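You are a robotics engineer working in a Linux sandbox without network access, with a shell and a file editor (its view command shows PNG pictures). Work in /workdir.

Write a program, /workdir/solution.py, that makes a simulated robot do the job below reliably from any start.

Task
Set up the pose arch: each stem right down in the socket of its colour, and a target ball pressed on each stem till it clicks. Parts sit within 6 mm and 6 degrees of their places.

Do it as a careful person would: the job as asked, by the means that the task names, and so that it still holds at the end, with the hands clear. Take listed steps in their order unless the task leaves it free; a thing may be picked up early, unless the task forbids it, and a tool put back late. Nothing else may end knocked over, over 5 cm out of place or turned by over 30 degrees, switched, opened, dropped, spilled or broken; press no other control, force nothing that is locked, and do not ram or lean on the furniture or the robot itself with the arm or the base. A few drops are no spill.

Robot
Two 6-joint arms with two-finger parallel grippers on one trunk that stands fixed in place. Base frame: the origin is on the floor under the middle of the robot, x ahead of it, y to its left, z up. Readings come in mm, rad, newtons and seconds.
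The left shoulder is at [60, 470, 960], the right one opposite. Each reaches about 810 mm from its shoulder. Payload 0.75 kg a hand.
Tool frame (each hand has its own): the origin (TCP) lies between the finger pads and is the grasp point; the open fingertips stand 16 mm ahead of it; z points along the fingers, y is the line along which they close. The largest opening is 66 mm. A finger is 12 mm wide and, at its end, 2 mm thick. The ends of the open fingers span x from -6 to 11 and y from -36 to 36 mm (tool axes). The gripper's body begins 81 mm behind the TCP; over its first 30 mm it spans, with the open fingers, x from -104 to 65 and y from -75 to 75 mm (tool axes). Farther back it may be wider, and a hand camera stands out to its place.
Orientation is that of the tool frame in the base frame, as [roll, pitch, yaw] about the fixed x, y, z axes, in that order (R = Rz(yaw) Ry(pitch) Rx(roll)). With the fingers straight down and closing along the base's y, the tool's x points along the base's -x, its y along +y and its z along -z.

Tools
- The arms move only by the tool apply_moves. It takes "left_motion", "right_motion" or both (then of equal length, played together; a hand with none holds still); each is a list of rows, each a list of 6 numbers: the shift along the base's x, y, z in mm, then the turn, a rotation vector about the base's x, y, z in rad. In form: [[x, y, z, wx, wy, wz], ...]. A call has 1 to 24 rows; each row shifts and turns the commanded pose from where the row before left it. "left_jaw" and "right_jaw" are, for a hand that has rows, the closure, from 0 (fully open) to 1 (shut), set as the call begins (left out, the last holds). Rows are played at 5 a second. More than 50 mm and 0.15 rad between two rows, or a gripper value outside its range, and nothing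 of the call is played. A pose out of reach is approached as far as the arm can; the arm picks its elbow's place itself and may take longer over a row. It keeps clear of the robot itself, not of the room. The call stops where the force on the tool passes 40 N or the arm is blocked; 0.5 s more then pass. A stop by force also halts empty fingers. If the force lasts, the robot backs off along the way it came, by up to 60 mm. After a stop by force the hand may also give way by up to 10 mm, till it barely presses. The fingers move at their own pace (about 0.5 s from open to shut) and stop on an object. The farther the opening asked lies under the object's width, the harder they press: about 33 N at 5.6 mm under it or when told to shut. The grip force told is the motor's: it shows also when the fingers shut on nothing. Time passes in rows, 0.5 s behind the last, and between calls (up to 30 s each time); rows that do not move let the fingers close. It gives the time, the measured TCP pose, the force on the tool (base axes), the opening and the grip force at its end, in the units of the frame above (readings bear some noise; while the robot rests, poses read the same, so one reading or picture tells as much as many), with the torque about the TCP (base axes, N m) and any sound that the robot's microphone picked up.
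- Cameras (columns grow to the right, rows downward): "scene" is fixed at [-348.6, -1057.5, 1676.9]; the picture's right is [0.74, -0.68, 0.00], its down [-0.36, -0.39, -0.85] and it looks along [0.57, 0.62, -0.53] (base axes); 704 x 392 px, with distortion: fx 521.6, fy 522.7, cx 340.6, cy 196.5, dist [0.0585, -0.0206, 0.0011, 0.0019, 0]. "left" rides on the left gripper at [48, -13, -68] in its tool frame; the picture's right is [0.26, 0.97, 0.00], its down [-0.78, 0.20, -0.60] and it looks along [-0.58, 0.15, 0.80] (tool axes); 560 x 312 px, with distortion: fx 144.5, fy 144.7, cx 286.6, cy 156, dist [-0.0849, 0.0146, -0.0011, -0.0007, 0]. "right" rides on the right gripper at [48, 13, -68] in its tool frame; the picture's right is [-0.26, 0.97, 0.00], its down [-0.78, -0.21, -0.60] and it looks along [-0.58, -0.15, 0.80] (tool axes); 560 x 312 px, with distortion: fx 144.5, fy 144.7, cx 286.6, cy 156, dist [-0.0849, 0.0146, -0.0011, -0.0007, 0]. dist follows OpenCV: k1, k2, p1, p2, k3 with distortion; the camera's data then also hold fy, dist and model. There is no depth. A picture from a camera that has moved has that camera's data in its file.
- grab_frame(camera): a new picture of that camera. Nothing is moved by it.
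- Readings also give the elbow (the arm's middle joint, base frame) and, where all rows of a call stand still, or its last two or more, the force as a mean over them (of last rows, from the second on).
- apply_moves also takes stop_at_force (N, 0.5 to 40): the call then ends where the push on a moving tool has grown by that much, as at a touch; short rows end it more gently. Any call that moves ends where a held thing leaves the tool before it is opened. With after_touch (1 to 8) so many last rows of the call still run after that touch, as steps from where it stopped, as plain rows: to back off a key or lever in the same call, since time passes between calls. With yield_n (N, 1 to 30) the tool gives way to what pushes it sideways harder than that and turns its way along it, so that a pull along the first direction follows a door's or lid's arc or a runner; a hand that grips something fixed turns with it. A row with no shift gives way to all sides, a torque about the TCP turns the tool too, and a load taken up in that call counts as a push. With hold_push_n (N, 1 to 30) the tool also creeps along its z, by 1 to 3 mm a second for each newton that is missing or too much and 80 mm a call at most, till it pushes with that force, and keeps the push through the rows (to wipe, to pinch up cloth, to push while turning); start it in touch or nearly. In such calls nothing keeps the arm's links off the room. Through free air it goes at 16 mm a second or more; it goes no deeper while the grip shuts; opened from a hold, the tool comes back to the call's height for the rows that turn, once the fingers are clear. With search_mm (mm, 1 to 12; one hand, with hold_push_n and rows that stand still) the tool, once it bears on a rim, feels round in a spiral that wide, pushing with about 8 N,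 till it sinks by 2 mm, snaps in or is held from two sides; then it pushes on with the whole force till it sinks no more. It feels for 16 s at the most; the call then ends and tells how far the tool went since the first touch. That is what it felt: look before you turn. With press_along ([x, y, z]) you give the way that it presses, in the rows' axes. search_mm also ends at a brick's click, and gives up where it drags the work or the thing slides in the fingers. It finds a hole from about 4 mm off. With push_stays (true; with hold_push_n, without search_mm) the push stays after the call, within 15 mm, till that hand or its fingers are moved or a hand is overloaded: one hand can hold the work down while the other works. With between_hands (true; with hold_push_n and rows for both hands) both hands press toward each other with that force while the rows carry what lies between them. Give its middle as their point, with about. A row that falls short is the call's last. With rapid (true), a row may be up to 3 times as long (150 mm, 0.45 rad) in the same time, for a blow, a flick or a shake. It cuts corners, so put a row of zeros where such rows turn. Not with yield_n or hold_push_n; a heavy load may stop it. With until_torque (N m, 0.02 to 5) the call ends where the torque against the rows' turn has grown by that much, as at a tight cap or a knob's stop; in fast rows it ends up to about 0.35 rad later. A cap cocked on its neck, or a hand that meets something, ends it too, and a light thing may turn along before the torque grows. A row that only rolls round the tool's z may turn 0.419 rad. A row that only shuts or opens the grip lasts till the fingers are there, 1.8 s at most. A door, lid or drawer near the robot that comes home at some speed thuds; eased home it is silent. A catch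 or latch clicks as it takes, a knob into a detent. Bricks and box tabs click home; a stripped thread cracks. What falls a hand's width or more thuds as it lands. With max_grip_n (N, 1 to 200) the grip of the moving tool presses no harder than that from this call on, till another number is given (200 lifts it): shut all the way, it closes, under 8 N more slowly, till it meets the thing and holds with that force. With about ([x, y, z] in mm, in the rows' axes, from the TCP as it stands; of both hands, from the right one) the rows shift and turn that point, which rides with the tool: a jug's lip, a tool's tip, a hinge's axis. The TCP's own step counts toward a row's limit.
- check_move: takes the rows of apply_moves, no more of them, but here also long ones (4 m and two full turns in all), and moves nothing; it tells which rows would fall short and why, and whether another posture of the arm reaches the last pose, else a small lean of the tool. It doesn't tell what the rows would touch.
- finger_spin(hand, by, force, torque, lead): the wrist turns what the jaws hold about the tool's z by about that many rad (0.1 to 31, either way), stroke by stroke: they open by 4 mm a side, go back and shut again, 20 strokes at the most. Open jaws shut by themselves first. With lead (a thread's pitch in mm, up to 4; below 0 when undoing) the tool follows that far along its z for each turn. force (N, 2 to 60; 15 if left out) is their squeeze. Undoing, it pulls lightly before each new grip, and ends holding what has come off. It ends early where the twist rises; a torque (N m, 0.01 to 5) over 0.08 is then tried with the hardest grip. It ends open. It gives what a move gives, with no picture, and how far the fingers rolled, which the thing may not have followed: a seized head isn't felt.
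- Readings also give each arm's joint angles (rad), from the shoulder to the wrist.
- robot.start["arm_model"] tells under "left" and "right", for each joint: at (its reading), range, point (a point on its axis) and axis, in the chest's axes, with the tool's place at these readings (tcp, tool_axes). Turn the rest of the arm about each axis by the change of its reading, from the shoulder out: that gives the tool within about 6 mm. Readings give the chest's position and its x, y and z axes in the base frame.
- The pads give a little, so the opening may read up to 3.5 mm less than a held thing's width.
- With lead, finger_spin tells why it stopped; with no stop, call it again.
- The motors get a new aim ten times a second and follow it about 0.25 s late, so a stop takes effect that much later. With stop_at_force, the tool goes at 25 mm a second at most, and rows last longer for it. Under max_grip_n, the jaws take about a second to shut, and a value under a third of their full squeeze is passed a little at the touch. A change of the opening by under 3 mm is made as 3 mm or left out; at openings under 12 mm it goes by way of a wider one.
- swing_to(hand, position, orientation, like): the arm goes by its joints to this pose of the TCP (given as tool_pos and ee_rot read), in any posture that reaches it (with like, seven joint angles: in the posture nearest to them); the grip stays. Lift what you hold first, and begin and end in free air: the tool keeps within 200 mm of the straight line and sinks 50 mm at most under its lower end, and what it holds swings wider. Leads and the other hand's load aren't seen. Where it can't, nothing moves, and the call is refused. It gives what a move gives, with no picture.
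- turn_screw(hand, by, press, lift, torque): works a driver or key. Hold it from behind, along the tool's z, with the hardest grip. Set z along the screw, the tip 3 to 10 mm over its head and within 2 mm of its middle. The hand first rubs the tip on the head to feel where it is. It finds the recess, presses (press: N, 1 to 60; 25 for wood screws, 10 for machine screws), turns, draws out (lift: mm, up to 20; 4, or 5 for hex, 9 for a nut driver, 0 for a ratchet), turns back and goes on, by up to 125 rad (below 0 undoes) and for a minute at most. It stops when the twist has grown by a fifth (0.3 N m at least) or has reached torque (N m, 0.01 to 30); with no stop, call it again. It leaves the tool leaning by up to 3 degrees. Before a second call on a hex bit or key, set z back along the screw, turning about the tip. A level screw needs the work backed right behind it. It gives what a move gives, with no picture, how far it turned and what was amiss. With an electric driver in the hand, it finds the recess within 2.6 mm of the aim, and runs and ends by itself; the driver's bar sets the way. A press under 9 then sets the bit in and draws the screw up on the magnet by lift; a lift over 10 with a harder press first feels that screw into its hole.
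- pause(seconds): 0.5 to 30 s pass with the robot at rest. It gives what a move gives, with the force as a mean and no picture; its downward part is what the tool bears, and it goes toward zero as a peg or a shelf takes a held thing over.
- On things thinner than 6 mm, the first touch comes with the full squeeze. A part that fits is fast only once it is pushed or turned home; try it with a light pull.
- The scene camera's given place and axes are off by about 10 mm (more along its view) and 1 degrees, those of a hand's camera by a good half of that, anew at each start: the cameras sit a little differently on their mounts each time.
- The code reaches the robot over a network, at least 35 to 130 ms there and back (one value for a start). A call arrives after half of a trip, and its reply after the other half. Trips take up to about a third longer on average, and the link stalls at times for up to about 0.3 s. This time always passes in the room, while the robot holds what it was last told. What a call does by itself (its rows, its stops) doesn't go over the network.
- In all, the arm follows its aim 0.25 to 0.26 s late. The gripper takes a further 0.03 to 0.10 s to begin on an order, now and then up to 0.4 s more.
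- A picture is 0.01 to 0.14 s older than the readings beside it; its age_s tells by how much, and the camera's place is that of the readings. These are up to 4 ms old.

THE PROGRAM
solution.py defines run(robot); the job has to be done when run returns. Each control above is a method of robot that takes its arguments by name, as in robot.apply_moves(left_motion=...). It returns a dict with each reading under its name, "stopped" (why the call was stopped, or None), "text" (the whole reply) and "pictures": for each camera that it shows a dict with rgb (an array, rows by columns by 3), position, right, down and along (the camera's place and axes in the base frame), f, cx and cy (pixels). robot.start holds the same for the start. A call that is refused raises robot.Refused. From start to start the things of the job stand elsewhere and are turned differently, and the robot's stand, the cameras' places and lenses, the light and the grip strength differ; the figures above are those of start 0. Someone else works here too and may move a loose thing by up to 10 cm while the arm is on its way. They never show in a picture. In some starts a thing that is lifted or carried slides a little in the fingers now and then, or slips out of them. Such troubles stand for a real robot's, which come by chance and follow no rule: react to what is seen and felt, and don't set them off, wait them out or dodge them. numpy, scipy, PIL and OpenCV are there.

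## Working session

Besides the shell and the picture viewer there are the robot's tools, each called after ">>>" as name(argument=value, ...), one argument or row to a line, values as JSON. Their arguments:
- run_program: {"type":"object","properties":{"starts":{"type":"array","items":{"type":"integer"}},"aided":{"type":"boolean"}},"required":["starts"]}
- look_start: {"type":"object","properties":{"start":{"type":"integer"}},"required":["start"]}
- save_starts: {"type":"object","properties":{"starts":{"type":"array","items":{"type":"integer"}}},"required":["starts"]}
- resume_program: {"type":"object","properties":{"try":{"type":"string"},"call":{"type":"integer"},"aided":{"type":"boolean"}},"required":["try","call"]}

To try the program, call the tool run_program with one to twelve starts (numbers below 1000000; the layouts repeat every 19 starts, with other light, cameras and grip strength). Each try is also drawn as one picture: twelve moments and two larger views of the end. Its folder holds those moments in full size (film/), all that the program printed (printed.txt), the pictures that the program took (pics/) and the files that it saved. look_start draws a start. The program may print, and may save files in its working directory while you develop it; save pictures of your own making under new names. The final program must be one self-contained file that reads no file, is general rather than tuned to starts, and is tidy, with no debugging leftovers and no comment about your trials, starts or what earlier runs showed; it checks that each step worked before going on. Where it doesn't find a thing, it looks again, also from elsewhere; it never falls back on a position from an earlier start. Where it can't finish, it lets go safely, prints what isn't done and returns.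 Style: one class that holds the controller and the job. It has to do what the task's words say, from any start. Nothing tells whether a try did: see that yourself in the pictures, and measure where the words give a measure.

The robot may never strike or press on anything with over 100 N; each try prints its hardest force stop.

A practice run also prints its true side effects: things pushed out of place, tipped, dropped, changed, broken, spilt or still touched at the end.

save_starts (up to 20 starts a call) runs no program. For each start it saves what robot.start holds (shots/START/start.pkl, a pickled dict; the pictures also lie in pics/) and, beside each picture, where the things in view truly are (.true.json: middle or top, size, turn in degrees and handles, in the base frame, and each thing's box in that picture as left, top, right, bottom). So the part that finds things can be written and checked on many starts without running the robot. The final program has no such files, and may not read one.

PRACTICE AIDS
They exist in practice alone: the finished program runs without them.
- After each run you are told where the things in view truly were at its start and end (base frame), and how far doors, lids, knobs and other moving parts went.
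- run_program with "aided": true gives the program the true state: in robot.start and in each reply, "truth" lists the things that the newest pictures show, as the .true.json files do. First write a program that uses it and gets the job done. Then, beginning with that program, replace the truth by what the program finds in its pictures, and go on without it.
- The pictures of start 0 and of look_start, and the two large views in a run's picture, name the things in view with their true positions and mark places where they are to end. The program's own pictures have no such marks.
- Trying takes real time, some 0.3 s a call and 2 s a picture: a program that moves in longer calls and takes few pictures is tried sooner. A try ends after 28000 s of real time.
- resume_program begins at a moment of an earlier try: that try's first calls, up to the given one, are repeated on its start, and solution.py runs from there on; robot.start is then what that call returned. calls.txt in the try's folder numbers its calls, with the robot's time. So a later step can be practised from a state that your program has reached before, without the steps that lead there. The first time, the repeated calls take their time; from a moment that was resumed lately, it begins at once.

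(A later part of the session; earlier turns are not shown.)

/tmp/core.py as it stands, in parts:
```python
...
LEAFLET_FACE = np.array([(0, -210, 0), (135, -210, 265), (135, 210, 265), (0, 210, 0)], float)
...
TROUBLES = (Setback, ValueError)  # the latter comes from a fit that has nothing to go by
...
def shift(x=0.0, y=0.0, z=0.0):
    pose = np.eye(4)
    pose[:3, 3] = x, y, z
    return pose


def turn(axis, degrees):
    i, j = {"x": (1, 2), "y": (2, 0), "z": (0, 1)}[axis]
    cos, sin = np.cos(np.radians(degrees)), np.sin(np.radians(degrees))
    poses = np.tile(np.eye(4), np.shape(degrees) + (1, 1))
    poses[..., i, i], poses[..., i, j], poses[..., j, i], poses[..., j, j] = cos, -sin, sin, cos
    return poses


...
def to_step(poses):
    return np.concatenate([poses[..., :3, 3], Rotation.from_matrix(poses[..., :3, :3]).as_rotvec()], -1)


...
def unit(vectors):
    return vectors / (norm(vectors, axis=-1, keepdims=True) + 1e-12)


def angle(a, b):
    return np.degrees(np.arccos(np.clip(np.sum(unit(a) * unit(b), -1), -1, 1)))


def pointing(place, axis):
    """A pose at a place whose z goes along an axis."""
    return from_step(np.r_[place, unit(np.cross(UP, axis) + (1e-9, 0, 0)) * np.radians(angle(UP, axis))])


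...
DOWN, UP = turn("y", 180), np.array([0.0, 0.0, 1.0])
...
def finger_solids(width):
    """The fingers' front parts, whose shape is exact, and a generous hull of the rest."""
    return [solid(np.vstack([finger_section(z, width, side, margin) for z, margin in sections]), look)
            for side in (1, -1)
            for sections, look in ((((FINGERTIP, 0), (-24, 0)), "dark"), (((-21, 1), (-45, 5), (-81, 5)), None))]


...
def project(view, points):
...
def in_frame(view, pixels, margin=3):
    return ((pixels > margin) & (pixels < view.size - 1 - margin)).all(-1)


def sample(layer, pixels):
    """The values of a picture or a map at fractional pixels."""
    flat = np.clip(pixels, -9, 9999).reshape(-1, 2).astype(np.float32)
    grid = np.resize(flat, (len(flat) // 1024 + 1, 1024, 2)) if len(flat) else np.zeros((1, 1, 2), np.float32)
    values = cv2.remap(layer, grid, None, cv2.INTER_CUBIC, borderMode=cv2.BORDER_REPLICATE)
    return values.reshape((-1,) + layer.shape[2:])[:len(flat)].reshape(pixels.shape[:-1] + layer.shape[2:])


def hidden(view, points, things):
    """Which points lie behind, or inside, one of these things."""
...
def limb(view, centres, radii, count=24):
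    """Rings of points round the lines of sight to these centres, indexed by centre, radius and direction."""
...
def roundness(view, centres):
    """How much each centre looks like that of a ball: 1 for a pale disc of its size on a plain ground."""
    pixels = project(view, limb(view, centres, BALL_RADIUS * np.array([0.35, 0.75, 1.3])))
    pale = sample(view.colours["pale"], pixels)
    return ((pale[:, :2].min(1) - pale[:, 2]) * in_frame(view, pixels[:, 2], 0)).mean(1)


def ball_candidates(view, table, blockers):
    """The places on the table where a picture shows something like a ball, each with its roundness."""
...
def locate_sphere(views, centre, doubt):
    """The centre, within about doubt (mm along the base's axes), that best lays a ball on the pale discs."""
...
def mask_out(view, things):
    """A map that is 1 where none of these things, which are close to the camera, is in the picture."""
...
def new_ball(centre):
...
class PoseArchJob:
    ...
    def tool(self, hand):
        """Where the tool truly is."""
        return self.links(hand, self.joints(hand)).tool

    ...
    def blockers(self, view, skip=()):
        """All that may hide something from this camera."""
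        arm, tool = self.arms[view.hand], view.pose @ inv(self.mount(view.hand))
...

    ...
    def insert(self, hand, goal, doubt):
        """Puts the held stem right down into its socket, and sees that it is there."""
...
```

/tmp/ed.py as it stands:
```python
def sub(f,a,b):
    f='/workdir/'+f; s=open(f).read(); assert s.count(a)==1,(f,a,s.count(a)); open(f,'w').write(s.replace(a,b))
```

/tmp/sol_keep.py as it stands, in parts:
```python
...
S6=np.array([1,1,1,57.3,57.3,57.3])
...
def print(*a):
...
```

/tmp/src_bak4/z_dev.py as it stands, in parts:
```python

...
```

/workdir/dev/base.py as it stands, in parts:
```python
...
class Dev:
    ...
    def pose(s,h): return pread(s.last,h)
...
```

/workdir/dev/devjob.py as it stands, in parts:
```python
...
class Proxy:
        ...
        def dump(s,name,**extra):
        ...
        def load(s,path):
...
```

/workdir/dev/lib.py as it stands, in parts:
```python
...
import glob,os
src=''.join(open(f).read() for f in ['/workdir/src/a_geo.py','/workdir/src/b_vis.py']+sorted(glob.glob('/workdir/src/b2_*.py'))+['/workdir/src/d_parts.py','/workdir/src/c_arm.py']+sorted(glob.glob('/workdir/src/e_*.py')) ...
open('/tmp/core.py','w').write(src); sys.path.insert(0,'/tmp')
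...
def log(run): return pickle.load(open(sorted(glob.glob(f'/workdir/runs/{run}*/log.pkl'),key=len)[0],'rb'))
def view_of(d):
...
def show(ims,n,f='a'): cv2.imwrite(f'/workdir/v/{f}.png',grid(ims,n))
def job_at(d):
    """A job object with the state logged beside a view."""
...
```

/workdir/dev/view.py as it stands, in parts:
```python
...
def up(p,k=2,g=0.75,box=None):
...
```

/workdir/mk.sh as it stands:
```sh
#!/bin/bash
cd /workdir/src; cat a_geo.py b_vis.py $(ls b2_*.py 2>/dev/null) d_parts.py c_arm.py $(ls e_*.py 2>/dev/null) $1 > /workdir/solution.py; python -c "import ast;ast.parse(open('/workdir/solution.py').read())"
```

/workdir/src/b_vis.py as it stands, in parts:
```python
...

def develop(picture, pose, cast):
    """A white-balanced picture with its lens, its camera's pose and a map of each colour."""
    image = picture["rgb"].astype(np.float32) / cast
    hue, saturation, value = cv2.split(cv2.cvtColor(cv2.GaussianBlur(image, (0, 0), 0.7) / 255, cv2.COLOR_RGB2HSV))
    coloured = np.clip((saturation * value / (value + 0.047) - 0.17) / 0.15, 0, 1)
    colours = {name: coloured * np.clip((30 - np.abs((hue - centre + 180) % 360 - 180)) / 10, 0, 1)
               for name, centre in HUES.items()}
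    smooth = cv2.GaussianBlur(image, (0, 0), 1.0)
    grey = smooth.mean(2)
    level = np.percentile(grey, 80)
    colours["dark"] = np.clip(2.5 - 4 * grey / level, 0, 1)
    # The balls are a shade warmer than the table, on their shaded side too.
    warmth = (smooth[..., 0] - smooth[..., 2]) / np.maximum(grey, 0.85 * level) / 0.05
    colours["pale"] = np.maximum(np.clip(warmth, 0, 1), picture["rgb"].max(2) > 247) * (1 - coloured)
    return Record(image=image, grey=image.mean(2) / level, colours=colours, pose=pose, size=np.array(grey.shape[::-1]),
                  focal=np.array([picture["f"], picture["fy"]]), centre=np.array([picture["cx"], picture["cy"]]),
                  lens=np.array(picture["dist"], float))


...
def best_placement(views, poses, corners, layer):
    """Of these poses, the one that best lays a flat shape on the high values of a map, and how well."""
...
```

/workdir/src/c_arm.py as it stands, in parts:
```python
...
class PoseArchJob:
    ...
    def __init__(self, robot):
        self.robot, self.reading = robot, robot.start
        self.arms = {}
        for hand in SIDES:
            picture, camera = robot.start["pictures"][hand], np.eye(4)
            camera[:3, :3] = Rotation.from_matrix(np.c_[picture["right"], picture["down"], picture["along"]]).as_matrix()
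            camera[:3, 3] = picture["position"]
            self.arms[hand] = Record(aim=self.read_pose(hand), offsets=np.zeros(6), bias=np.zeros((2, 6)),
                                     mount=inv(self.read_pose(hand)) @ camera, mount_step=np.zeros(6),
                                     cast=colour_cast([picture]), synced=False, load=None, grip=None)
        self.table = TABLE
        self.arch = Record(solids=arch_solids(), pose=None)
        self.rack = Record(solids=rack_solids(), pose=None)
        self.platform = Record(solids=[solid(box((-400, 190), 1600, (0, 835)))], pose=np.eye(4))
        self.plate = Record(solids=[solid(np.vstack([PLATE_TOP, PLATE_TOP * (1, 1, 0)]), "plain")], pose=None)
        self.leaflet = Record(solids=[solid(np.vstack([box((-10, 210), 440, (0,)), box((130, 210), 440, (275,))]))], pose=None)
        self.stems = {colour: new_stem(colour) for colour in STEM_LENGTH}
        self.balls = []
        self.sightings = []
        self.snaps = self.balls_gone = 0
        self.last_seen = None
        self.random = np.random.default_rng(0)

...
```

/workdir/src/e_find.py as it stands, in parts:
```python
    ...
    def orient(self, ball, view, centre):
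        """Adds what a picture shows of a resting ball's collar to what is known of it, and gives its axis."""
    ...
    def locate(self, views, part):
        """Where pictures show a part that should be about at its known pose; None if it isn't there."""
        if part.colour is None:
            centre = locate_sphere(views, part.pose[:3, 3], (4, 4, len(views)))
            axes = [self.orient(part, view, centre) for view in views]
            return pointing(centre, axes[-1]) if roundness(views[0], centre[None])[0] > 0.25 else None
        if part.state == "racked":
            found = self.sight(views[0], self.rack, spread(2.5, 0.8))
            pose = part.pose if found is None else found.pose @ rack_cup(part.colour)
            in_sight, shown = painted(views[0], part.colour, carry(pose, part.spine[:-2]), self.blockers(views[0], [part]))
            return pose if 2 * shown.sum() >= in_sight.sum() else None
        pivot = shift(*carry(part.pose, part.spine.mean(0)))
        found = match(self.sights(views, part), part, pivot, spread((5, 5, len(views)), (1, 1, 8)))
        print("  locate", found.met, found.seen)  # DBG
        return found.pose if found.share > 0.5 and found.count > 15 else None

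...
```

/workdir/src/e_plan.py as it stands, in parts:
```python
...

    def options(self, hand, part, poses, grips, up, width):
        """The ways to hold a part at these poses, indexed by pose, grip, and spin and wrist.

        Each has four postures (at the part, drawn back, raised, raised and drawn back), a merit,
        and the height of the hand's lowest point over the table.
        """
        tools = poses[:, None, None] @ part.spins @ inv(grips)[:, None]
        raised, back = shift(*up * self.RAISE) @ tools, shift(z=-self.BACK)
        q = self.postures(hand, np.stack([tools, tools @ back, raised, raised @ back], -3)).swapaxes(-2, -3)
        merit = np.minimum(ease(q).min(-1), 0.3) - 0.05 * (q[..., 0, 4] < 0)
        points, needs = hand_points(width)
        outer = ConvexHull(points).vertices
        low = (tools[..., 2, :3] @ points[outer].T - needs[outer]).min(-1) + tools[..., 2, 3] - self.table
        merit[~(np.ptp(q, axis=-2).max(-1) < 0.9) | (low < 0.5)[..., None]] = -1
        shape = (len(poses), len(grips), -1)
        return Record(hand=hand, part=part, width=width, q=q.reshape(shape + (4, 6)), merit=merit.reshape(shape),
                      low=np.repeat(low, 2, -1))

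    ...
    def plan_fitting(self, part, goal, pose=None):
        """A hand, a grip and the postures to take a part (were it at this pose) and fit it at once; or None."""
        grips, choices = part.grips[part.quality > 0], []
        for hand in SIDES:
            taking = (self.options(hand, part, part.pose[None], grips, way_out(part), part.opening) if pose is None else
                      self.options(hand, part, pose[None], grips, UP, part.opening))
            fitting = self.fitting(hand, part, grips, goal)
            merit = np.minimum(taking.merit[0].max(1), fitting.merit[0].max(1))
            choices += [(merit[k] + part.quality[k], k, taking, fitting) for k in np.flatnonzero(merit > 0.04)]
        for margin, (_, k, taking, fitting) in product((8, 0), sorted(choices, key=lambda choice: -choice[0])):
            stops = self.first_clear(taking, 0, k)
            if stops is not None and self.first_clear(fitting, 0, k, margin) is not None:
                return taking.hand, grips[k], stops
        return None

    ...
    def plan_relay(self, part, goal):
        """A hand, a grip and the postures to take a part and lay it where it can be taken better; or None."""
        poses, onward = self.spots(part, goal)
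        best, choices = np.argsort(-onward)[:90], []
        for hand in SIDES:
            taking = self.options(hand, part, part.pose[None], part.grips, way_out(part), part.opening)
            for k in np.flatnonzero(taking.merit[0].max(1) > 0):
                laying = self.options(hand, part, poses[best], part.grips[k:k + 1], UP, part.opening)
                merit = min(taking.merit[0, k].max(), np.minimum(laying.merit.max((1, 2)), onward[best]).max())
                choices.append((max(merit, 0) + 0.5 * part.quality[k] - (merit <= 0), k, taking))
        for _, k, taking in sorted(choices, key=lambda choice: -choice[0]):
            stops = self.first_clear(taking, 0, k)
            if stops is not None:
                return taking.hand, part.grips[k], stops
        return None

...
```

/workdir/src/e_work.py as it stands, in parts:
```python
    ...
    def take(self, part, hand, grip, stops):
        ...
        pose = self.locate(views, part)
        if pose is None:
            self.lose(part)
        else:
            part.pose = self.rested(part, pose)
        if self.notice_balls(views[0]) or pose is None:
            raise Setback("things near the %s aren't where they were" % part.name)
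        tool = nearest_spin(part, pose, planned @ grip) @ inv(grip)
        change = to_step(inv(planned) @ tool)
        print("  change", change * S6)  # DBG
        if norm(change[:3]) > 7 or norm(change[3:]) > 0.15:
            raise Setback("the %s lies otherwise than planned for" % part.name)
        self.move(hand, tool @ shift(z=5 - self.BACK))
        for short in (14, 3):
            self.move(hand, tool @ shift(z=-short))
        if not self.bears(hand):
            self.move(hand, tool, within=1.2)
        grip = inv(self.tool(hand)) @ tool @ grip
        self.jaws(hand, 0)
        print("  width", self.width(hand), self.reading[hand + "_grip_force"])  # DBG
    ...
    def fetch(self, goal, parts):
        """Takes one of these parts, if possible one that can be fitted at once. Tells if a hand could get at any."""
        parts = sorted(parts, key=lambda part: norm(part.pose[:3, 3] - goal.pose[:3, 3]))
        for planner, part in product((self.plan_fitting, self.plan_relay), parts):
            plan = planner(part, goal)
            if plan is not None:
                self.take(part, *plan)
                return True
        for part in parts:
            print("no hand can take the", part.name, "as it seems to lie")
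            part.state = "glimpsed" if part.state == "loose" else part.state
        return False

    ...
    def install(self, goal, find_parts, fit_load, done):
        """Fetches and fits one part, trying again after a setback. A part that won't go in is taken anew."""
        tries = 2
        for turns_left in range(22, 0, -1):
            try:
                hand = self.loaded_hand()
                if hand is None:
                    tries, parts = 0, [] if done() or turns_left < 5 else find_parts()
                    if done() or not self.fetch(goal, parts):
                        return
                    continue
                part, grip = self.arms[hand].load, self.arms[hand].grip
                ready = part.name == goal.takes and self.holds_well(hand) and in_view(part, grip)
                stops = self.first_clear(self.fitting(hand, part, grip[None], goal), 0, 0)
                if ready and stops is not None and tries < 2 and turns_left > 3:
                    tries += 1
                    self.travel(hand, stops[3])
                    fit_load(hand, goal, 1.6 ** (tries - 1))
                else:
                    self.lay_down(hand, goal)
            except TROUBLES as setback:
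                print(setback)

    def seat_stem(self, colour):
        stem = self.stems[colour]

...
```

View /workdir/v/a.png

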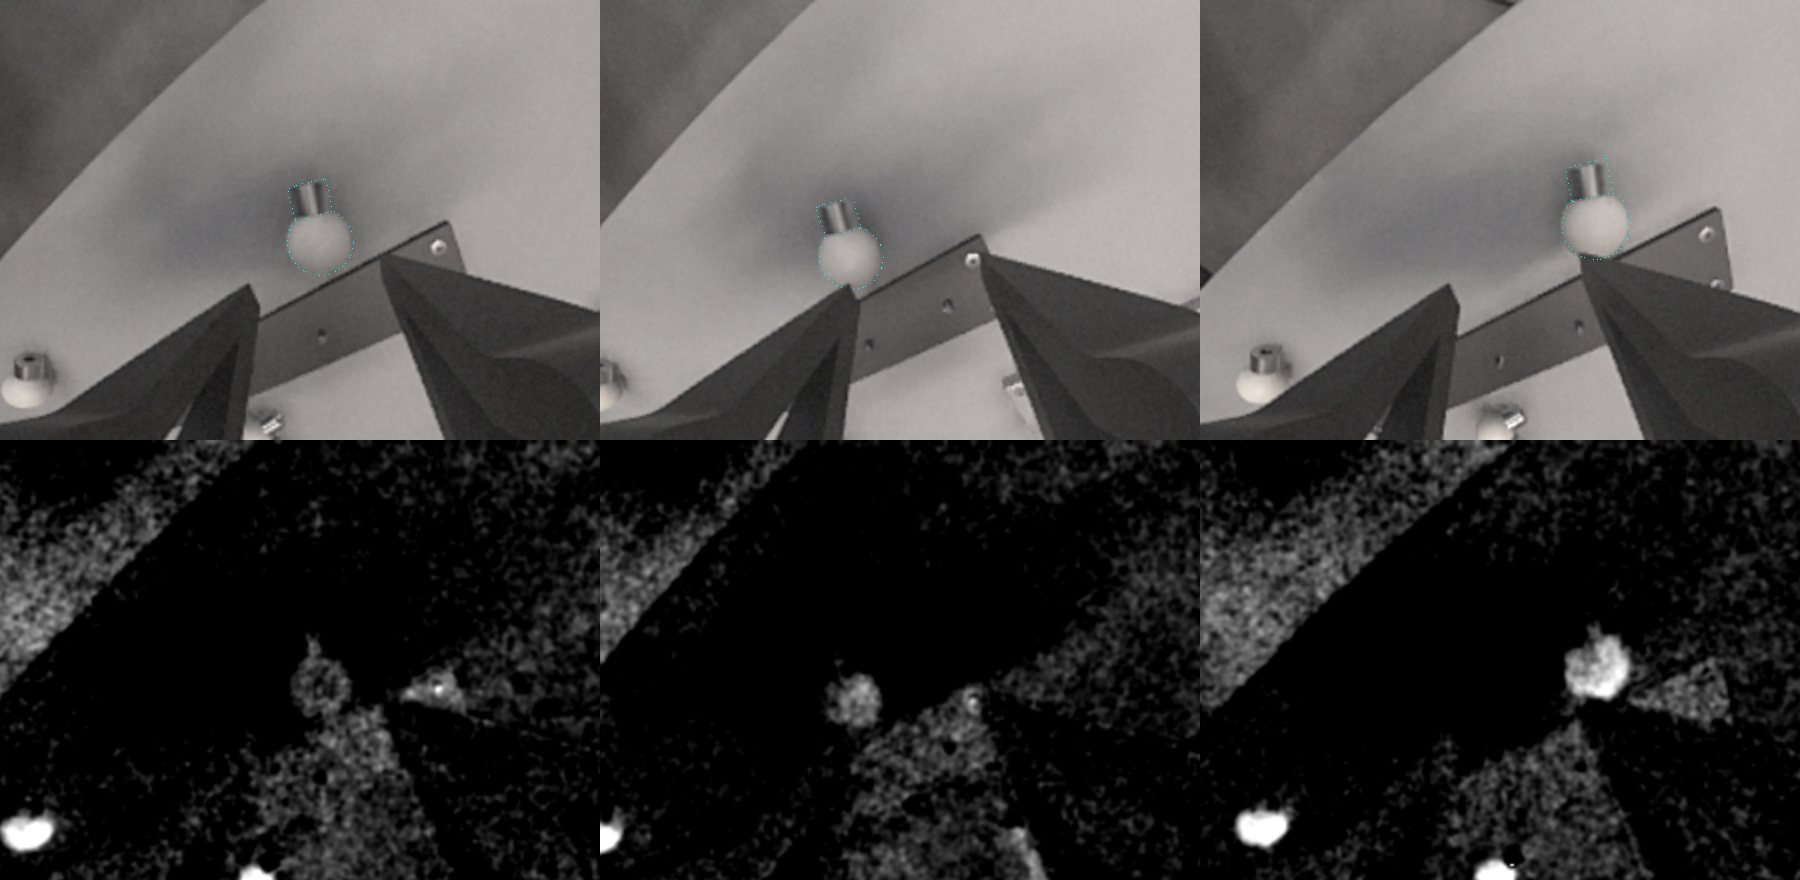

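```bash
cd /workdir; cat > /tmp/r30.py <<'E'
import sys; sys.path.insert(0,'/workdir/dev')
from lib import *
W=pickle.load(open('/tmp/w3006.pkl','rb'))
ims=[];ims2=[]
for d in W[:3]:
    v=view_of(d); smooth=cv2.GaussianBlur(v.image,(0,0),1.0); grey=smooth.mean(2); level=np.percentile(grey,80)
    w=(smooth[...,0]-smooth[...,2])/np.maximum(grey,0.85*level)/0.05
    ims.append(np.dstack([np.clip(128+80*w,0,255).astype(np.uint8)]*3))
    b=min([p for n,s,p in d['things'] if n=='ball'],key=lambda p:norm(p[:3,3]-v.tool[:3,3]))
    px=project(v,limb(v,b[None,:3,3],14*np.array([.35,.75,1.3,2]))); print(sample(w,px)[0].mean(1),sample(grey/level,px)[0].mean(1),d['cast'])
    ims2.append(up(v.picture,1,0.7))
show(ims+ims2,3)
E
python3 /tmp/r30.py
```

```text
[ 0.16  0.24 -0.24 -0.26] [1.   0.87 0.54 0.59] [1.03 0.99 0.98]
[ 0.41  0.26 -0.3  -0.35] [1.03 0.85 0.49 0.52] [1.03 0.99 0.98]
[ 0.63  0.66 -0.16 -0.17] [1.17 1.01 0.63 0.65] [1.03 0.99 0.98]
```

View /workdir/v/a.png

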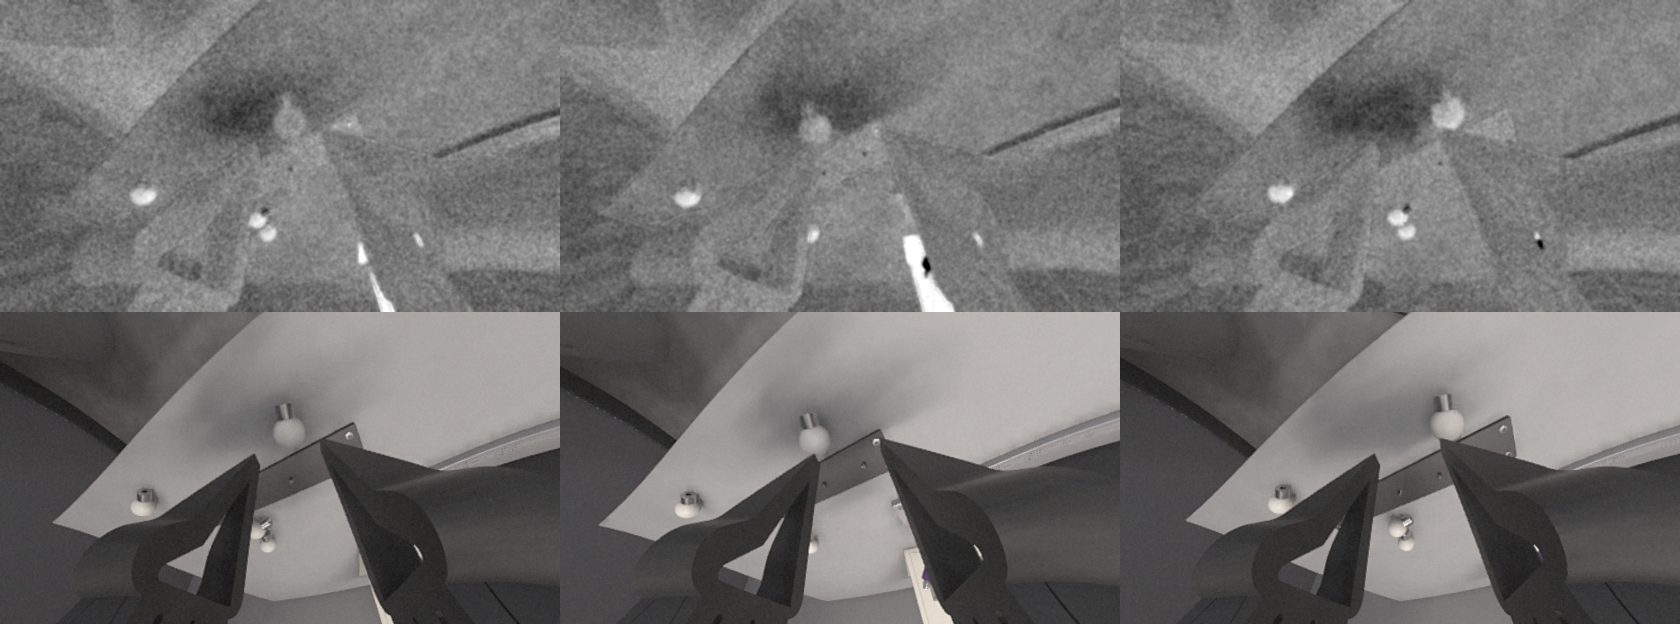

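```bash
cd /workdir; free -g | head -2; df -h /workdir /tmp | tail -2; cat > /tmp/r31.py <<'E'
import sys; sys.path.insert(0,'/workdir/dev')
from lib import *
import glob
out=[]
for f in sorted(glob.glob('/workdir/runs/03[1-7]_*/log.pkl')):
    run=f.split('/')[-2]
    if run[:3] in('032','033','034','036'): continue
    V,M=pickle.load(open(f,'rb'))
    if run=='037_start3006': V=[d for d in V if d['call']<520]
    for i,d in enumerate(V):
        if d['arch'] is None or d['load']: continue
        by=d['by']
        kind='take' if by[0]=='take' else 'side' if by[0]=='look_from_sides' and by[1]=='take' else 'circle' if by[0]=='look_at' and 'circle' in ' '.join(by) else 'sweep' if 'sweep' in by else None
        if kind is None: continue
        # balls: the next known loose poses
        later=next((e for e in V[i:] if sum(n=='ball' and s=='loose' for n,s,p in e['things'])and not any(n=='ball' and s=='glimpsed' for n,s,p in e['things'])),None)
        if later is None: continue
        balls=[p for n,s,p in later['things'] if n=='ball' and s=='loose']
        tool=d['pose']@inv(d['mount'])
        if kind in('take','side') and min(norm(p[:3,3]-tool[:3,3]) for p in balls)>75: continue
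        out.append(dict({k:d[k] for k in ('call','cast','picture','pose','hand','joints','width','mount','offsets','grip','arch','rack','table','things','crowned')},run=run,kind=kind,balls=balls))
print(len(out)); import collections; print(collections.Counter(d['kind'] for d in out),len({d['run'] for d in out}))
pickle.dump(out,open('/tmp/balls.pkl','wb'))
E
time python3 /tmp/r31.py; ls -la /tmp/balls.pkl
```

```text
               total        used        free      shared  buff/cache   available
Mem:               3           0           2           0           0           3
/dev/vda        252G   12G   71G  14% /
/dev/vda        252G   12G   71G  14% /
1305
Counter({'circle': 564, 'side': 371, 'sweep': 186, 'take': 184}) 29
-rw-r--r-- 1 agent agent 685985471 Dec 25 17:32 /tmp/balls.pkl
real	0m2.896s
user	0m0.878s
sys	0m1.582s
```

```bash
cd /workdir; cat > /tmp/r32.py <<'E'
import sys; sys.path.insert(0,'/workdir/dev')
from lib import *
from scipy.ndimage import median_filter
D=pickle.load(open('/tmp/balls.pkl','rb'))
def maps(v):
    image=v.image; hue,s,val=cv2.split(cv2.cvtColor(cv2.GaussianBlur(image,(0,0),0.7)/255,cv2.COLOR_RGB2HSV)); col=np.clip((s*val/(val+0.047)-0.17)/0.15,0,1)
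    smooth=cv2.GaussianBlur(image,(0,0),1.0); grey=smooth.mean(2); level=np.percentile(grey,80)
    w=(smooth[...,0]-smooth[...,2])/np.maximum(grey,0.85*level)/0.05
    fin=lambda w,lo=0,hi=1: (np.maximum(np.clip((w-lo)/(hi-lo),0,1),v.picture['rgb'].max(2)>247)*(1-col)).astype(np.float32)
    u8=np.clip(128+w*64,0,255).astype(np.uint8)
    m=(cv2.medianBlur(u8,71).astype(np.float32)-128)/64
    lum=grey/level; ml=cv2.medianBlur(np.clip(lum*128,0,255).astype(np.uint8),71).astype(np.float32)/128
    return dict(old=fin(w),med=fin(w-np.clip(m,-0.6,0.4)),med8=fin(w-np.clip(m,-0.6,0.4),0,0.8),lum=fin(w-np.clip(m,-0.6,0.4)+np.clip(lum-np.maximum(ml,0.6),0,0.5)))
R={}
for d in D:
    v=view_of(d); J=job_at(dict(d,things=[t for t in d['things'] if t[0]!='ball'])); v.unmasked=mask_out(v,[Record(solids=finger_solids(v.width),pose=v.tool)])
    B=J.blockers(v); C=np.array([p[:3,3] for p in d['balls']]); eye=v.pose[:3,3]
    for name,m in maps(v).items():
        v.colours['pale']=m
        if d['kind']=='sweep':
            ok=in_frame(v,project(v,C),15)&~hidden(v,C,B)&(angle(eye-C,UP)<55)&(norm(C-eye,axis=1)<400)
            cand=[(p,me) for p,me in ball_candidates(v,d['table'],B) if angle(eye-p,UP)<55]
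            for c in C[ok]: R.setdefault((name,'sweep'),[]).append(max([me for p,me in cand if norm(np.cross(c-eye,unit(p-eye)))<10],default=0))
            for p,me in cand:
                if norm(np.cross(C-eye,unit(p-eye)),axis=1).min()>14: R.setdefault((name,'false'),[]).append(me)
        else:
            c=C[np.argmin(norm(project(v,C)-(285,105),axis=1))]
            if norm(project(v,c[None])-(285,105))>60: continue
            c2=locate_sphere([v],c,(2,2,1)); R.setdefault((name,d['kind']),[]).append(roundness(v,c2[None])[0])
            if d['kind']=='take':
                e=c+v.tool[:3,:3]@np.array([0,35,0]) if 0 else c+40*unit(v.tool[:3,0]*(1,1,0))
                if norm(C-e,axis=1).min()>35: R.setdefault((name,'empty'),[]).append(roundness(v,locate_sphere([v],e,(4,4,3))[None])[0])
pickle.dump(R,open('/tmp/R32.pkl','wb'))
for k in sorted(R,key=lambda k:k[::-1]):
    x=np.array(R[k]); print(k,len(x),np.percentile(x,[0,1,3,10,50] if k[1] not in('false','empty') else [50,90,97,99,100]),(x>0.72).sum() if k[1] in('false','sweep') else '')
E
time python3 /tmp/r32.py
```

```text
('lum', 'circle') 548 [0.34 0.72 0.78 0.88 0.94] 
('med', 'circle') 548 [0.34 0.63 0.74 0.85 0.94] 
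('med8', 'circle') 548 [0.37 0.72 0.77 0.87 0.94] 
('old', 'circle') 548 [0.26 0.61 0.72 0.81 0.93] 
('lum', 'empty') 178 [-0.04  0.    0.05  0.32  0.5 ] 
('med', 'empty') 178 [-0.03 -0.01  0.01  0.34  0.5 ] 
('med8', 'empty') 178 [-0.04 -0.01  0.02  0.36  0.5 ] 
('old', 'empty') 178 [-0.03 -0.    0.02  0.34  0.5 ] 
('lum', 'false') 273 [0.44 0.51 0.59 0.91 0.96] 6
('med', 'false') 260 [0.45 0.57 0.66 0.8  0.91] 4
('med8', 'false') 266 [0.45 0.56 0.64 0.89 0.96] 6
('old', 'false') 255 [0.45 0.56 0.63 0.76 0.87] 3
('lum', 'side') 368 [0.53 0.59 0.65 0.76 0.9 ] 
('med', 'side') 368 [0.3  0.51 0.59 0.75 0.91] 
('med8', 'side') 368 [0.37 0.61 0.7  0.81 0.92] 
('old', 'side') 368 [0.16 0.46 0.57 0.74 0.88] 
('lum', 'sweep') 490 [0.36 0.53 0.69 0.79 0.89] 470
('med', 'sweep') 490 [0.34 0.51 0.66 0.77 0.89] 463
('med8', 'sweep') 490 [0.38 0.57 0.69 0.77 0.89] 466
('old', 'sweep') 490 [0.33 0.51 0.65 0.76 0.89] 458
('lum', 'take') 183 [0.39 0.44 0.6  0.81 0.92] 
('med', 'take') 183 [0.15 0.25 0.63 0.76 0.93] 
('med8', 'take') 183 [0.18 0.31 0.68 0.85 0.93] 
('old', 'take') 183 [0.06 0.11 0.6  0.75 0.9 ] 
real	2m49.473s
user	2m48.679s
sys	0m1.807s
```

```bash
cd /workdir; f=runs/037_start3012/log.txt; n=$(grep -n "things near" $f | head -1| cut -d: -f1); sed -n "$((n-8)),$((n+48))p" $f | grep -v "push\|#" | cut -c1-150; grep -B6 -A12 "held thing left" $f | grep -v "push" | cut -c1-150 | head -40
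```

```text
  change [ 0.81 -1.14  0.96  0.5   0.29  0.24]
  width 10.8 33.0
  grip 0.79 [ 0.34  0.23  0.21 -0.15 -0.59  0.15] 
lay purple stem left [-215.   -105.     12.4  -127.29  127.29   -0.  ] 195
  grip 0.96 [-0.53 -0.05 -0.28 -0.11  1.15 -0.04] 
take purple stem right [  62.89    0.     29.05   -0.   -105.01   -0.  ] [ 1.01  0.95  1.07 -0.09  1.34 -0.47] 204
  locate [0. 6.] [159.  22.]
  lost purple stem [-215.22 -146.24    6.48]
things near the purple stem aren't where they were
  spot purple stem 1 0.42 9.0 [-224.41  -50.67   20.28 -220.44  -11.49   83.76]
  spot purple stem 1 1.0 60.0 [-229.14   28.17    5.95 -228.06  -46.52    5.95]
  spot purple stem 4 1.0 266.0 [-229.14   28.17    5.95 -228.06  -46.52    5.95]
  fit 0 0 [159.  11.] [204.  41.] 3 0.68
  fit 180 0 [163.  22.] [208.  26.] 1 0.97
take purple stem left [  59.19    0.     39.2    -0.   -115.01   -0.  ] [-0.92  0.65  1.75 -0.54  0.47 -1.93] 235
  locate [158.  15.] [181.  25.]
  change [ 1.7   0.28  3.02 -1.73  0.11 -0.11]
  width 10.8 33.4
  grip 0.96 [-1.17  0.28 -0.65  0.12  3.39 -0.53] SLID
lay purple stem left [-175.    -70.     12.4   173.88  -46.59    0.  ] 255
  grip 0.85 [ 0.14  0.26 -0.03  0.06 -0.28 -0.17] 
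take purple stem right [  59.19    0.     39.2    -0.   -115.01   -0.  ] [ 1.12  0.92  1.18 -0.43  1.12 -1.22] 265
  locate [115.  12.] [133.  28.]
  change [-3.   -3.2   5.95  0.21  2.34  0.2 ]
the purple stem lies otherwise than planned for
take purple stem right [  59.19    0.     39.2    -0.   -115.01   -0.  ] [ 1.13  0.94  1.15 -0.47  1.14 -1.19] 277
  locate [117.  20.] [150.  25.]
  change [-3.46  0.07  6.32  2.37  1.15  0.87]
the purple stem lies otherwise than planned for
take purple stem right [  59.19    0.     39.2    -0.   -115.01   -0.  ] [ 1.14  0.92  1.21 -0.52  1.09 -1.13] 285
  locate [88. 14.] [110.  19.]
  change [-3.34  1.02  6.61  3.07 -0.47  1.  ]
the purple stem lies otherwise than planned for
take purple stem right [  59.19    0.     39.2    -0.   -115.01   -0.  ] [ 1.14  0.88  1.28 -0.55  1.01 -1.08] 291
  locate [77. 14.] [107.  18.]
  change [-3.66  0.83  6.87  1.69  0.06  0.92]
the purple stem lies otherwise than planned for
take purple stem right [  62.89    0.     29.05   -0.   -105.01   -0.  ] [ 1.08  0.82  1.35 -0.37  0.88 -1.23] 297
  locate [131.  12.] [188.  18.]
  change [-1.5  -0.38  3.64 -5.49 -2.78 -0.6 ]
  width 10.9 33.1
the right arm stopped in row 5 (right hand): the held thing left the tool; the commanded pose is now the measured one
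  lost purple stem [-138.02  -89.3    47.33]
  spot purple stem 1 0.96 41.0 [-135.65  -80.22    5.95 -201.87  -45.66    5.95]
  spot purple stem 4 0.84 212.0 [-134.41  -82.92    5.95 -199.86  -46.92    5.95]
  fit 0 0 [180.  22.] [210.  30.] 0 1.03
  fit 180 0 [197.  11.] [222.  35.] 5 0.74
take purple stem right [  59.19    0.     39.2    -0.   -115.01   -0.  ] [ 1.12  0.95  1.13 -0.42  1.14 -1.23] 332
  locate [91. 18.] [123.  27.]
  change [-1.79 -0.01  5.82  0.2   2.92 -0.14]
  width 10.8 32.8
  grip 0.74 [-1.96 -0.43 -0.92  0.34  3.23 -0.13] SLID
  aim 20.0 26.0 [-0.84 -0.89  0.49 -0.07 -0.1  -0.67]
  grip 0.90 [ 0.36 -0.26 -0.02 -0.19 -0.84  0.67] 
  aim 97.0 112.0 [ 0.6  -0.87 -0.74  0.12 -0.06 -0.48]
  aim 139.0 162.0 [ 0.18 -0.73 -0.59  0.09 -0.2  -0.53]
  change [-3.66  0.83  6.87  1.69  0.06  0.92]
the purple stem lies otherwise than planned for
take purple stem right [  62.89    0.     29.05   -0.   -105.01   -0.  ] [ 1.08  0.82  1.35 -0.37  0.88 -1.23] 297
  locate [131.  12.] [188.  18.]
  change [-1.5  -0.38  3.64 -5.49 -2.78 -0.6 ]
  width 10.9 33.1
   #314 text: stopped in row 5 (right hand): the held thing left the tool; the commanded pose is now the measured one
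the right arm stopped in row 5 (right hand): the held thing left the tool; the commanded pose is now the measured one
  lost purple stem [-138.02  -89.3    47.33]
  spot purple stem 1 0.96 41.0 [-135.65  -80.22    5.95 -201.87  -45.66    5.95]
  spot purple stem 4 0.84 212.0 [-134.41  -82.92    5.95 -199.86  -46.92    5.95]
  fit 0 0 [180.  22.] [210.  30.] 0 1.03
  fit 180 0 [197.  11.] [222.  35.] 5 0.74
take purple stem right [  59.19    0.     39.2    -0.   -115.01   -0.  ] [ 1.12  0.95  1.13 -0.42  1.14 -1.23] 332
  locate [91. 18.] [123.  27.]
  change [-1.79 -0.01  5.82  0.2   2.92 -0.14]
  width 10.8 32.8
  grip 0.74 [-1.96 -0.43 -0.92  0.34  3.23 -0.13] SLID
  aim 20.0 26.0 [-0.84 -0.89  0.49 -0.07 -0.1  -0.67]
  grip 0.90 [ 0.36 -0.26 -0.02 -0.19 -0.84  0.67] 
```

```bash
cd /workdir; cat > /tmp/r33.py <<'E'
exec(open('/tmp/r32.py').read().split('R={}')[0])
G=[]
for d in D:
    if d['kind']=='take': G.append([d])
    elif d['kind']=='side' and G and G[-1][0]['run']==d['run'] and d['call']-G[-1][0]['call']<8: G[-1].append(d)
out={}
for g in G:
    if len(g)<3: continue
    vs=[view_of(d) for d in g]; ms=[maps(v) for v in vs]; tool=vs[0].tool
    P=min(g[0]['balls'],key=lambda p:norm(p[:3,3]-tool[:3,3])); c=P[:3,3]
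    for name in ('old','med8','lum'):
        for v,m in zip(vs,ms): v.colours['pale']=m[name]
        e=locate_sphere(vs,c,(4,4,3)); out.setdefault(name,[]).append(np.r_[(e-c)@tool[:3,:3],e[2]-g[0]['table']])
for n in out:
    x=np.array(out[n]); y=x-np.array(out['old']); print(n,len(x),'mean',x.mean(0),'sd',x.std(0),'| vs old',y.mean(0),y.std(0),np.abs(y).max(0))
E
time python3 /tmp/r33.py
```

```text
old 182 mean [ 0.06 -0.27 -0.13 15.35] sd [1.15 1.43 1.42 2.73] | vs old [0. 0. 0. 0.] [0. 0. 0. 0.] [0. 0. 0. 0.]
med8 182 mean [ 0.29 -0.23 -0.92 16.14] sd [1.15 1.43 1.46 2.63] | vs old [ 0.22  0.04 -0.79  0.79] [0.21 0.12 0.46 0.47] [0.87 0.44 1.98 2.06]
lum 182 mean [ 0.16 -0.27 -0.53 15.75] sd [1.14 1.4  1.42 2.68] | vs old [ 0.09  0.01 -0.4   0.4 ] [0.2  0.13 0.48 0.48] [0.74 0.56 1.51 1.59]
real	0m48.646s
user	0m47.377s
sys	0m1.128s
```

```bash
cd /workdir; cat > /tmp/r34.py <<'E'
exec(open('/tmp/r32.py').read().split('R={}')[0])
ims=[]
for d in D:
    if d['kind']=='side': continue
    v=view_of(d); J=job_at(dict(d,things=[t for t in d['things'] if t[0]!='ball'])); v.unmasked=mask_out(v,[Record(solids=finger_solids(v.width),pose=v.tool)])
    B=J.blockers(v); C=np.array([p[:3,3] for p in d['balls']]+[p[:3,3] for n,s,p in d['things'] if n=='ball']); eye=v.pose[:3,3]
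    M=maps(v); v.colours['pale']=M['lum']
    for p,me in ball_candidates(v,d['table'],B):
        if me>0.62 and angle(eye-p,UP)<55 and norm(np.cross(C-eye,unit(p-eye)),axis=1).min()>14:
            v.colours['pale']=M['old']; o=roundness(v,p[None])[0]; v.colours['pale']=M['lum']
            u=project(v,p[None])[0].round().astype(int); im=np.pad(up(v.picture,1,0.7),((40,40),(40,40),(0,0)))[u[1]:u[1]+80,u[0]:u[0]+80]; im=cv2.resize(im,None,fx=2,fy=2)
            cv2.putText(im,'%.2f %.2f %s'%(me,o,d['kind'][:2]),(2,12),0,0.45,(0,255,255)); ims.append((me,im))
ims.sort(key=lambda t:-t[0]); print(len(ims)); show([i for _,i in ims[:40]],10)
E
time python3 /tmp/r34.py
```

```text
7
real	1m31.932s
user	1m31.259s
sys	0m1.490s
```

View /workdir/v/a.png

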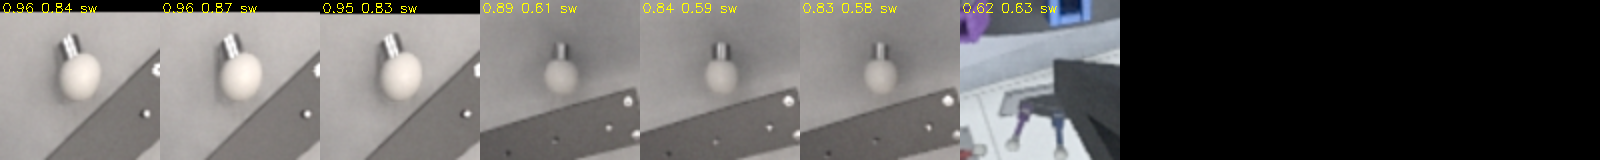

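```bash
cd /workdir; cat > /tmp/e3.py <<'E'
import sys; sys.path.insert(0,'/tmp')
from ed import sub
sub('src/b_vis.py','''    # The balls are a shade warmer than the table, on their shaded side too.
    warmth = (smooth[..., 0] - smooth[..., 2]) / np.maximum(grey, 0.85 * level) / 0.05
    colours["pale"] = np.maximum(np.clip(warmth, 0, 1), picture["rgb"].max(2) > 247) * (1 - coloured)
''','''    # The balls are a shade warmer and brighter than the table round them, whose tint differs in a shadow.
    warmth = (smooth[..., 0] - smooth[..., 2]) / np.maximum(grey, 0.85 * level) / 0.05
    warmer = warmth - np.clip(surroundings(warmth), -0.6, 0.4)
    brighter = np.clip(grey / level - np.maximum(surroundings(grey / level), 0.6), 0, 0.5)
    colours["pale"] = np.maximum(np.clip(warmer + brighter, 0, 1), picture["rgb"].max(2) > 247) * (1 - coloured)
''')
sub('src/b_vis.py','''def develop(''','''def surroundings(layer):
    """The median of a map with values from -2 to 2, over more than twice the area of a near ball."""
    return cv2.medianBlur(np.clip(128 + 64 * layer, 0, 255).astype(np.uint8), 71) / np.float32(64) - 2


def develop(''')
sub('src/e_find.py','''            return pointing(centre, axes[-1]) if roundness(views[0], centre[None])[0] > 0.25 else None
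''','''            shown = np.mean([roundness(view, centre[None]) for view in views])
            return pointing(centre, axes[-1]) if shown > 0.3 else None
''')
sub('src/e_work.py','''        change = to_step(inv(planned) @ tool)
        print("  change", change * S6)  # DBG
        if norm(change[:3]) > 7 or norm(change[3:]) > 0.15:
''','''        sunk = part.pose[2, 3] - pose[2, 3]  # A part that is seen below the table shows the arm's own error.
        change = to_step(inv(planned) @ shift(z=sunk) @ tool)
        print("  change", change * S6, round(sunk, 1))  # DBG
        if norm(change[:3]) > 7 or norm(change[3:]) > 0.15 or sunk > 10:
''')
sub('src/e_work.py','''        parts = sorted(parts, key=lambda part: norm(part.pose[:3, 3] - goal.pose[:3, 3]))
''','''        parts = sorted(parts, key=lambda part: norm(part.pose[:3, 3] - goal.pose[:3, 3]) + 2000 * self.whim())
''')
sub('src/e_work.py','''        tries = 2
        for turns_left''','''        tries, self.setbacks = 2, 0
        for turns_left''')
sub('src/e_work.py','''            except TROUBLES as setback:
                print(setback)

    def seat_stem''','''            except TROUBLES as setback:
                print(setback)
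                self.setbacks += 1

    def seat_stem''')
sub('src/e_plan.py','''    def options(self''','''    def whim(self):
        """A random share of a plan's merit, so that what has gone wrong again and again is tried another way."""
        return self.random.normal(0, 0.03 * np.clip(self.setbacks - 1, 0, 4))

    def options(self''')
sub('src/e_plan.py','''[(merit[k] + part.quality[k], k, taking, fitting) for k in np.flatnonzero(merit > 0.04)]''','''[(merit[k] + part.quality[k] + self.whim(), k, taking, fitting)
                        for k in np.flatnonzero(merit > 0.04)]''')
sub('src/e_plan.py','''0.5 * part.quality[k] - (merit <= 0), k, taking))''','''0.5 * part.quality[k] - (merit <= 0) + self.whim(), k, taking))''')
sub('src/c_arm.py','self.snaps = self.balls_gone = 0','self.snaps = self.balls_gone = self.setbacks = 0')
E
python3 /tmp/e3.py; cat > /tmp/r35.py <<'E'
exec(open('/tmp/r32.py').read().split('R={}')[0])
G=[]
for d in D:
    if d['kind']=='circle':
        if G and len(G[-1])<3 and G[-1][0]['run']==d['run'] and d['call']-G[-1][-1]['call']<6: G[-1].append(d)
        else: G.append([d])
A=[]
for g in G:
    if len(g)<3: continue
    vs=[view_of(d) for d in g]; new=[v.colours['pale'] for v in vs]; old=[maps(v)['old'] for v in vs]
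    C=np.array([p[:3,3] for p in g[0]['balls']]); k=np.argmin(sum(norm(project(v,C)-(285,105),axis=1) for v in vs))
    if max(norm(project(v,C[k:k+1])-(285,105)) for v in vs)>50: continue
    J=job_at(g[0]); ax=[]
    for m in (old,new):
        b=new_ball(C[k])
        for v,x in zip(vs,m): v.colours['pale']=x; v.unmasked=mask_out(v,[Record(solids=finger_solids(v.width),pose=v.tool)])
        c=locate_sphere(vs,C[k],(6,6,6))
        for v in vs: a=J.orient(b,v,locate_sphere([v],c,(1,1,1)))
        ax.append(a)
    A.append(angle(*ax))
print(len(A),np.percentile(A,[50,90,95,99,100]))
del D,G
for run in ('037_start3002','037_start3006','037_start3008','037_start3011','035_start2003','035_start2004','037_start3013'):
    V,M=log(run); W=[d for d in V[:16] if d['arch'] is not None and d['by'][0] in('survey',)]; arch=W[-1]['arch']; vs=[view_of(d) for d in W]
    poses=np.array([arch@shift(x,y)@turn('z',yaw) for x in range(70,240,10) for y in range(-200,201,15) for yaw in range(-28,29,4)])
    for v in vs: v.unmasked=mask_out(v,[Record(solids=finger_solids(v.width),pose=v.tool)]); v.old=maps(v)['old']
    print(run,*[(to_step(inv(arch)@p)[[0,1,5]]*(1,1,57.3),round(m,2)) for p,m in (best_placement(vs,poses,LEAFLET_FACE,f) for f in (lambda v:v.old,lambda v:v.colours['pale']))])
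E
time python3 /tmp/r35.py
```

```text
150 [ 0.6   1.94  2.44  6.09 16.77]
037_start3002 (array([170., -20.,  -0.]), np.float32(2.76)) (array([170., -20.,  -4.]), np.float32(2.92))
037_start3006 (array([150.,  25., -16.]), np.float32(2.31)) (array([150.,  10., -12.]), np.float32(2.5))
037_start3008 (array([180., 100.,  -4.]), np.float32(2.26)) (array([180., 100.,  -4.]), np.float32(2.27))
037_start3011 (array([120., -20.,   4.]), np.float32(2.54)) (array([120., -20.,   4.]), np.float32(2.55))
035_start2003 (array([  90., -125.,   -4.]), np.float32(1.83)) (array([  90., -140.,   -4.]), np.float32(2.04))
035_start2004 (array([120., -20.,   4.]), np.float32(2.18)) (array([120., -20.,   4.]), np.float32(2.26))
037_start3013 (array([200.,  40.,  -4.]), np.float32(2.46)) (array([200.,  40.,  -4.]), np.float32(2.65))
real	2m50.597s
user	2m32.824s
sys	0m14.325s
```

```bash
cd /workdir; ./mk.sh z_dev.py
```

```text
(no output)
```

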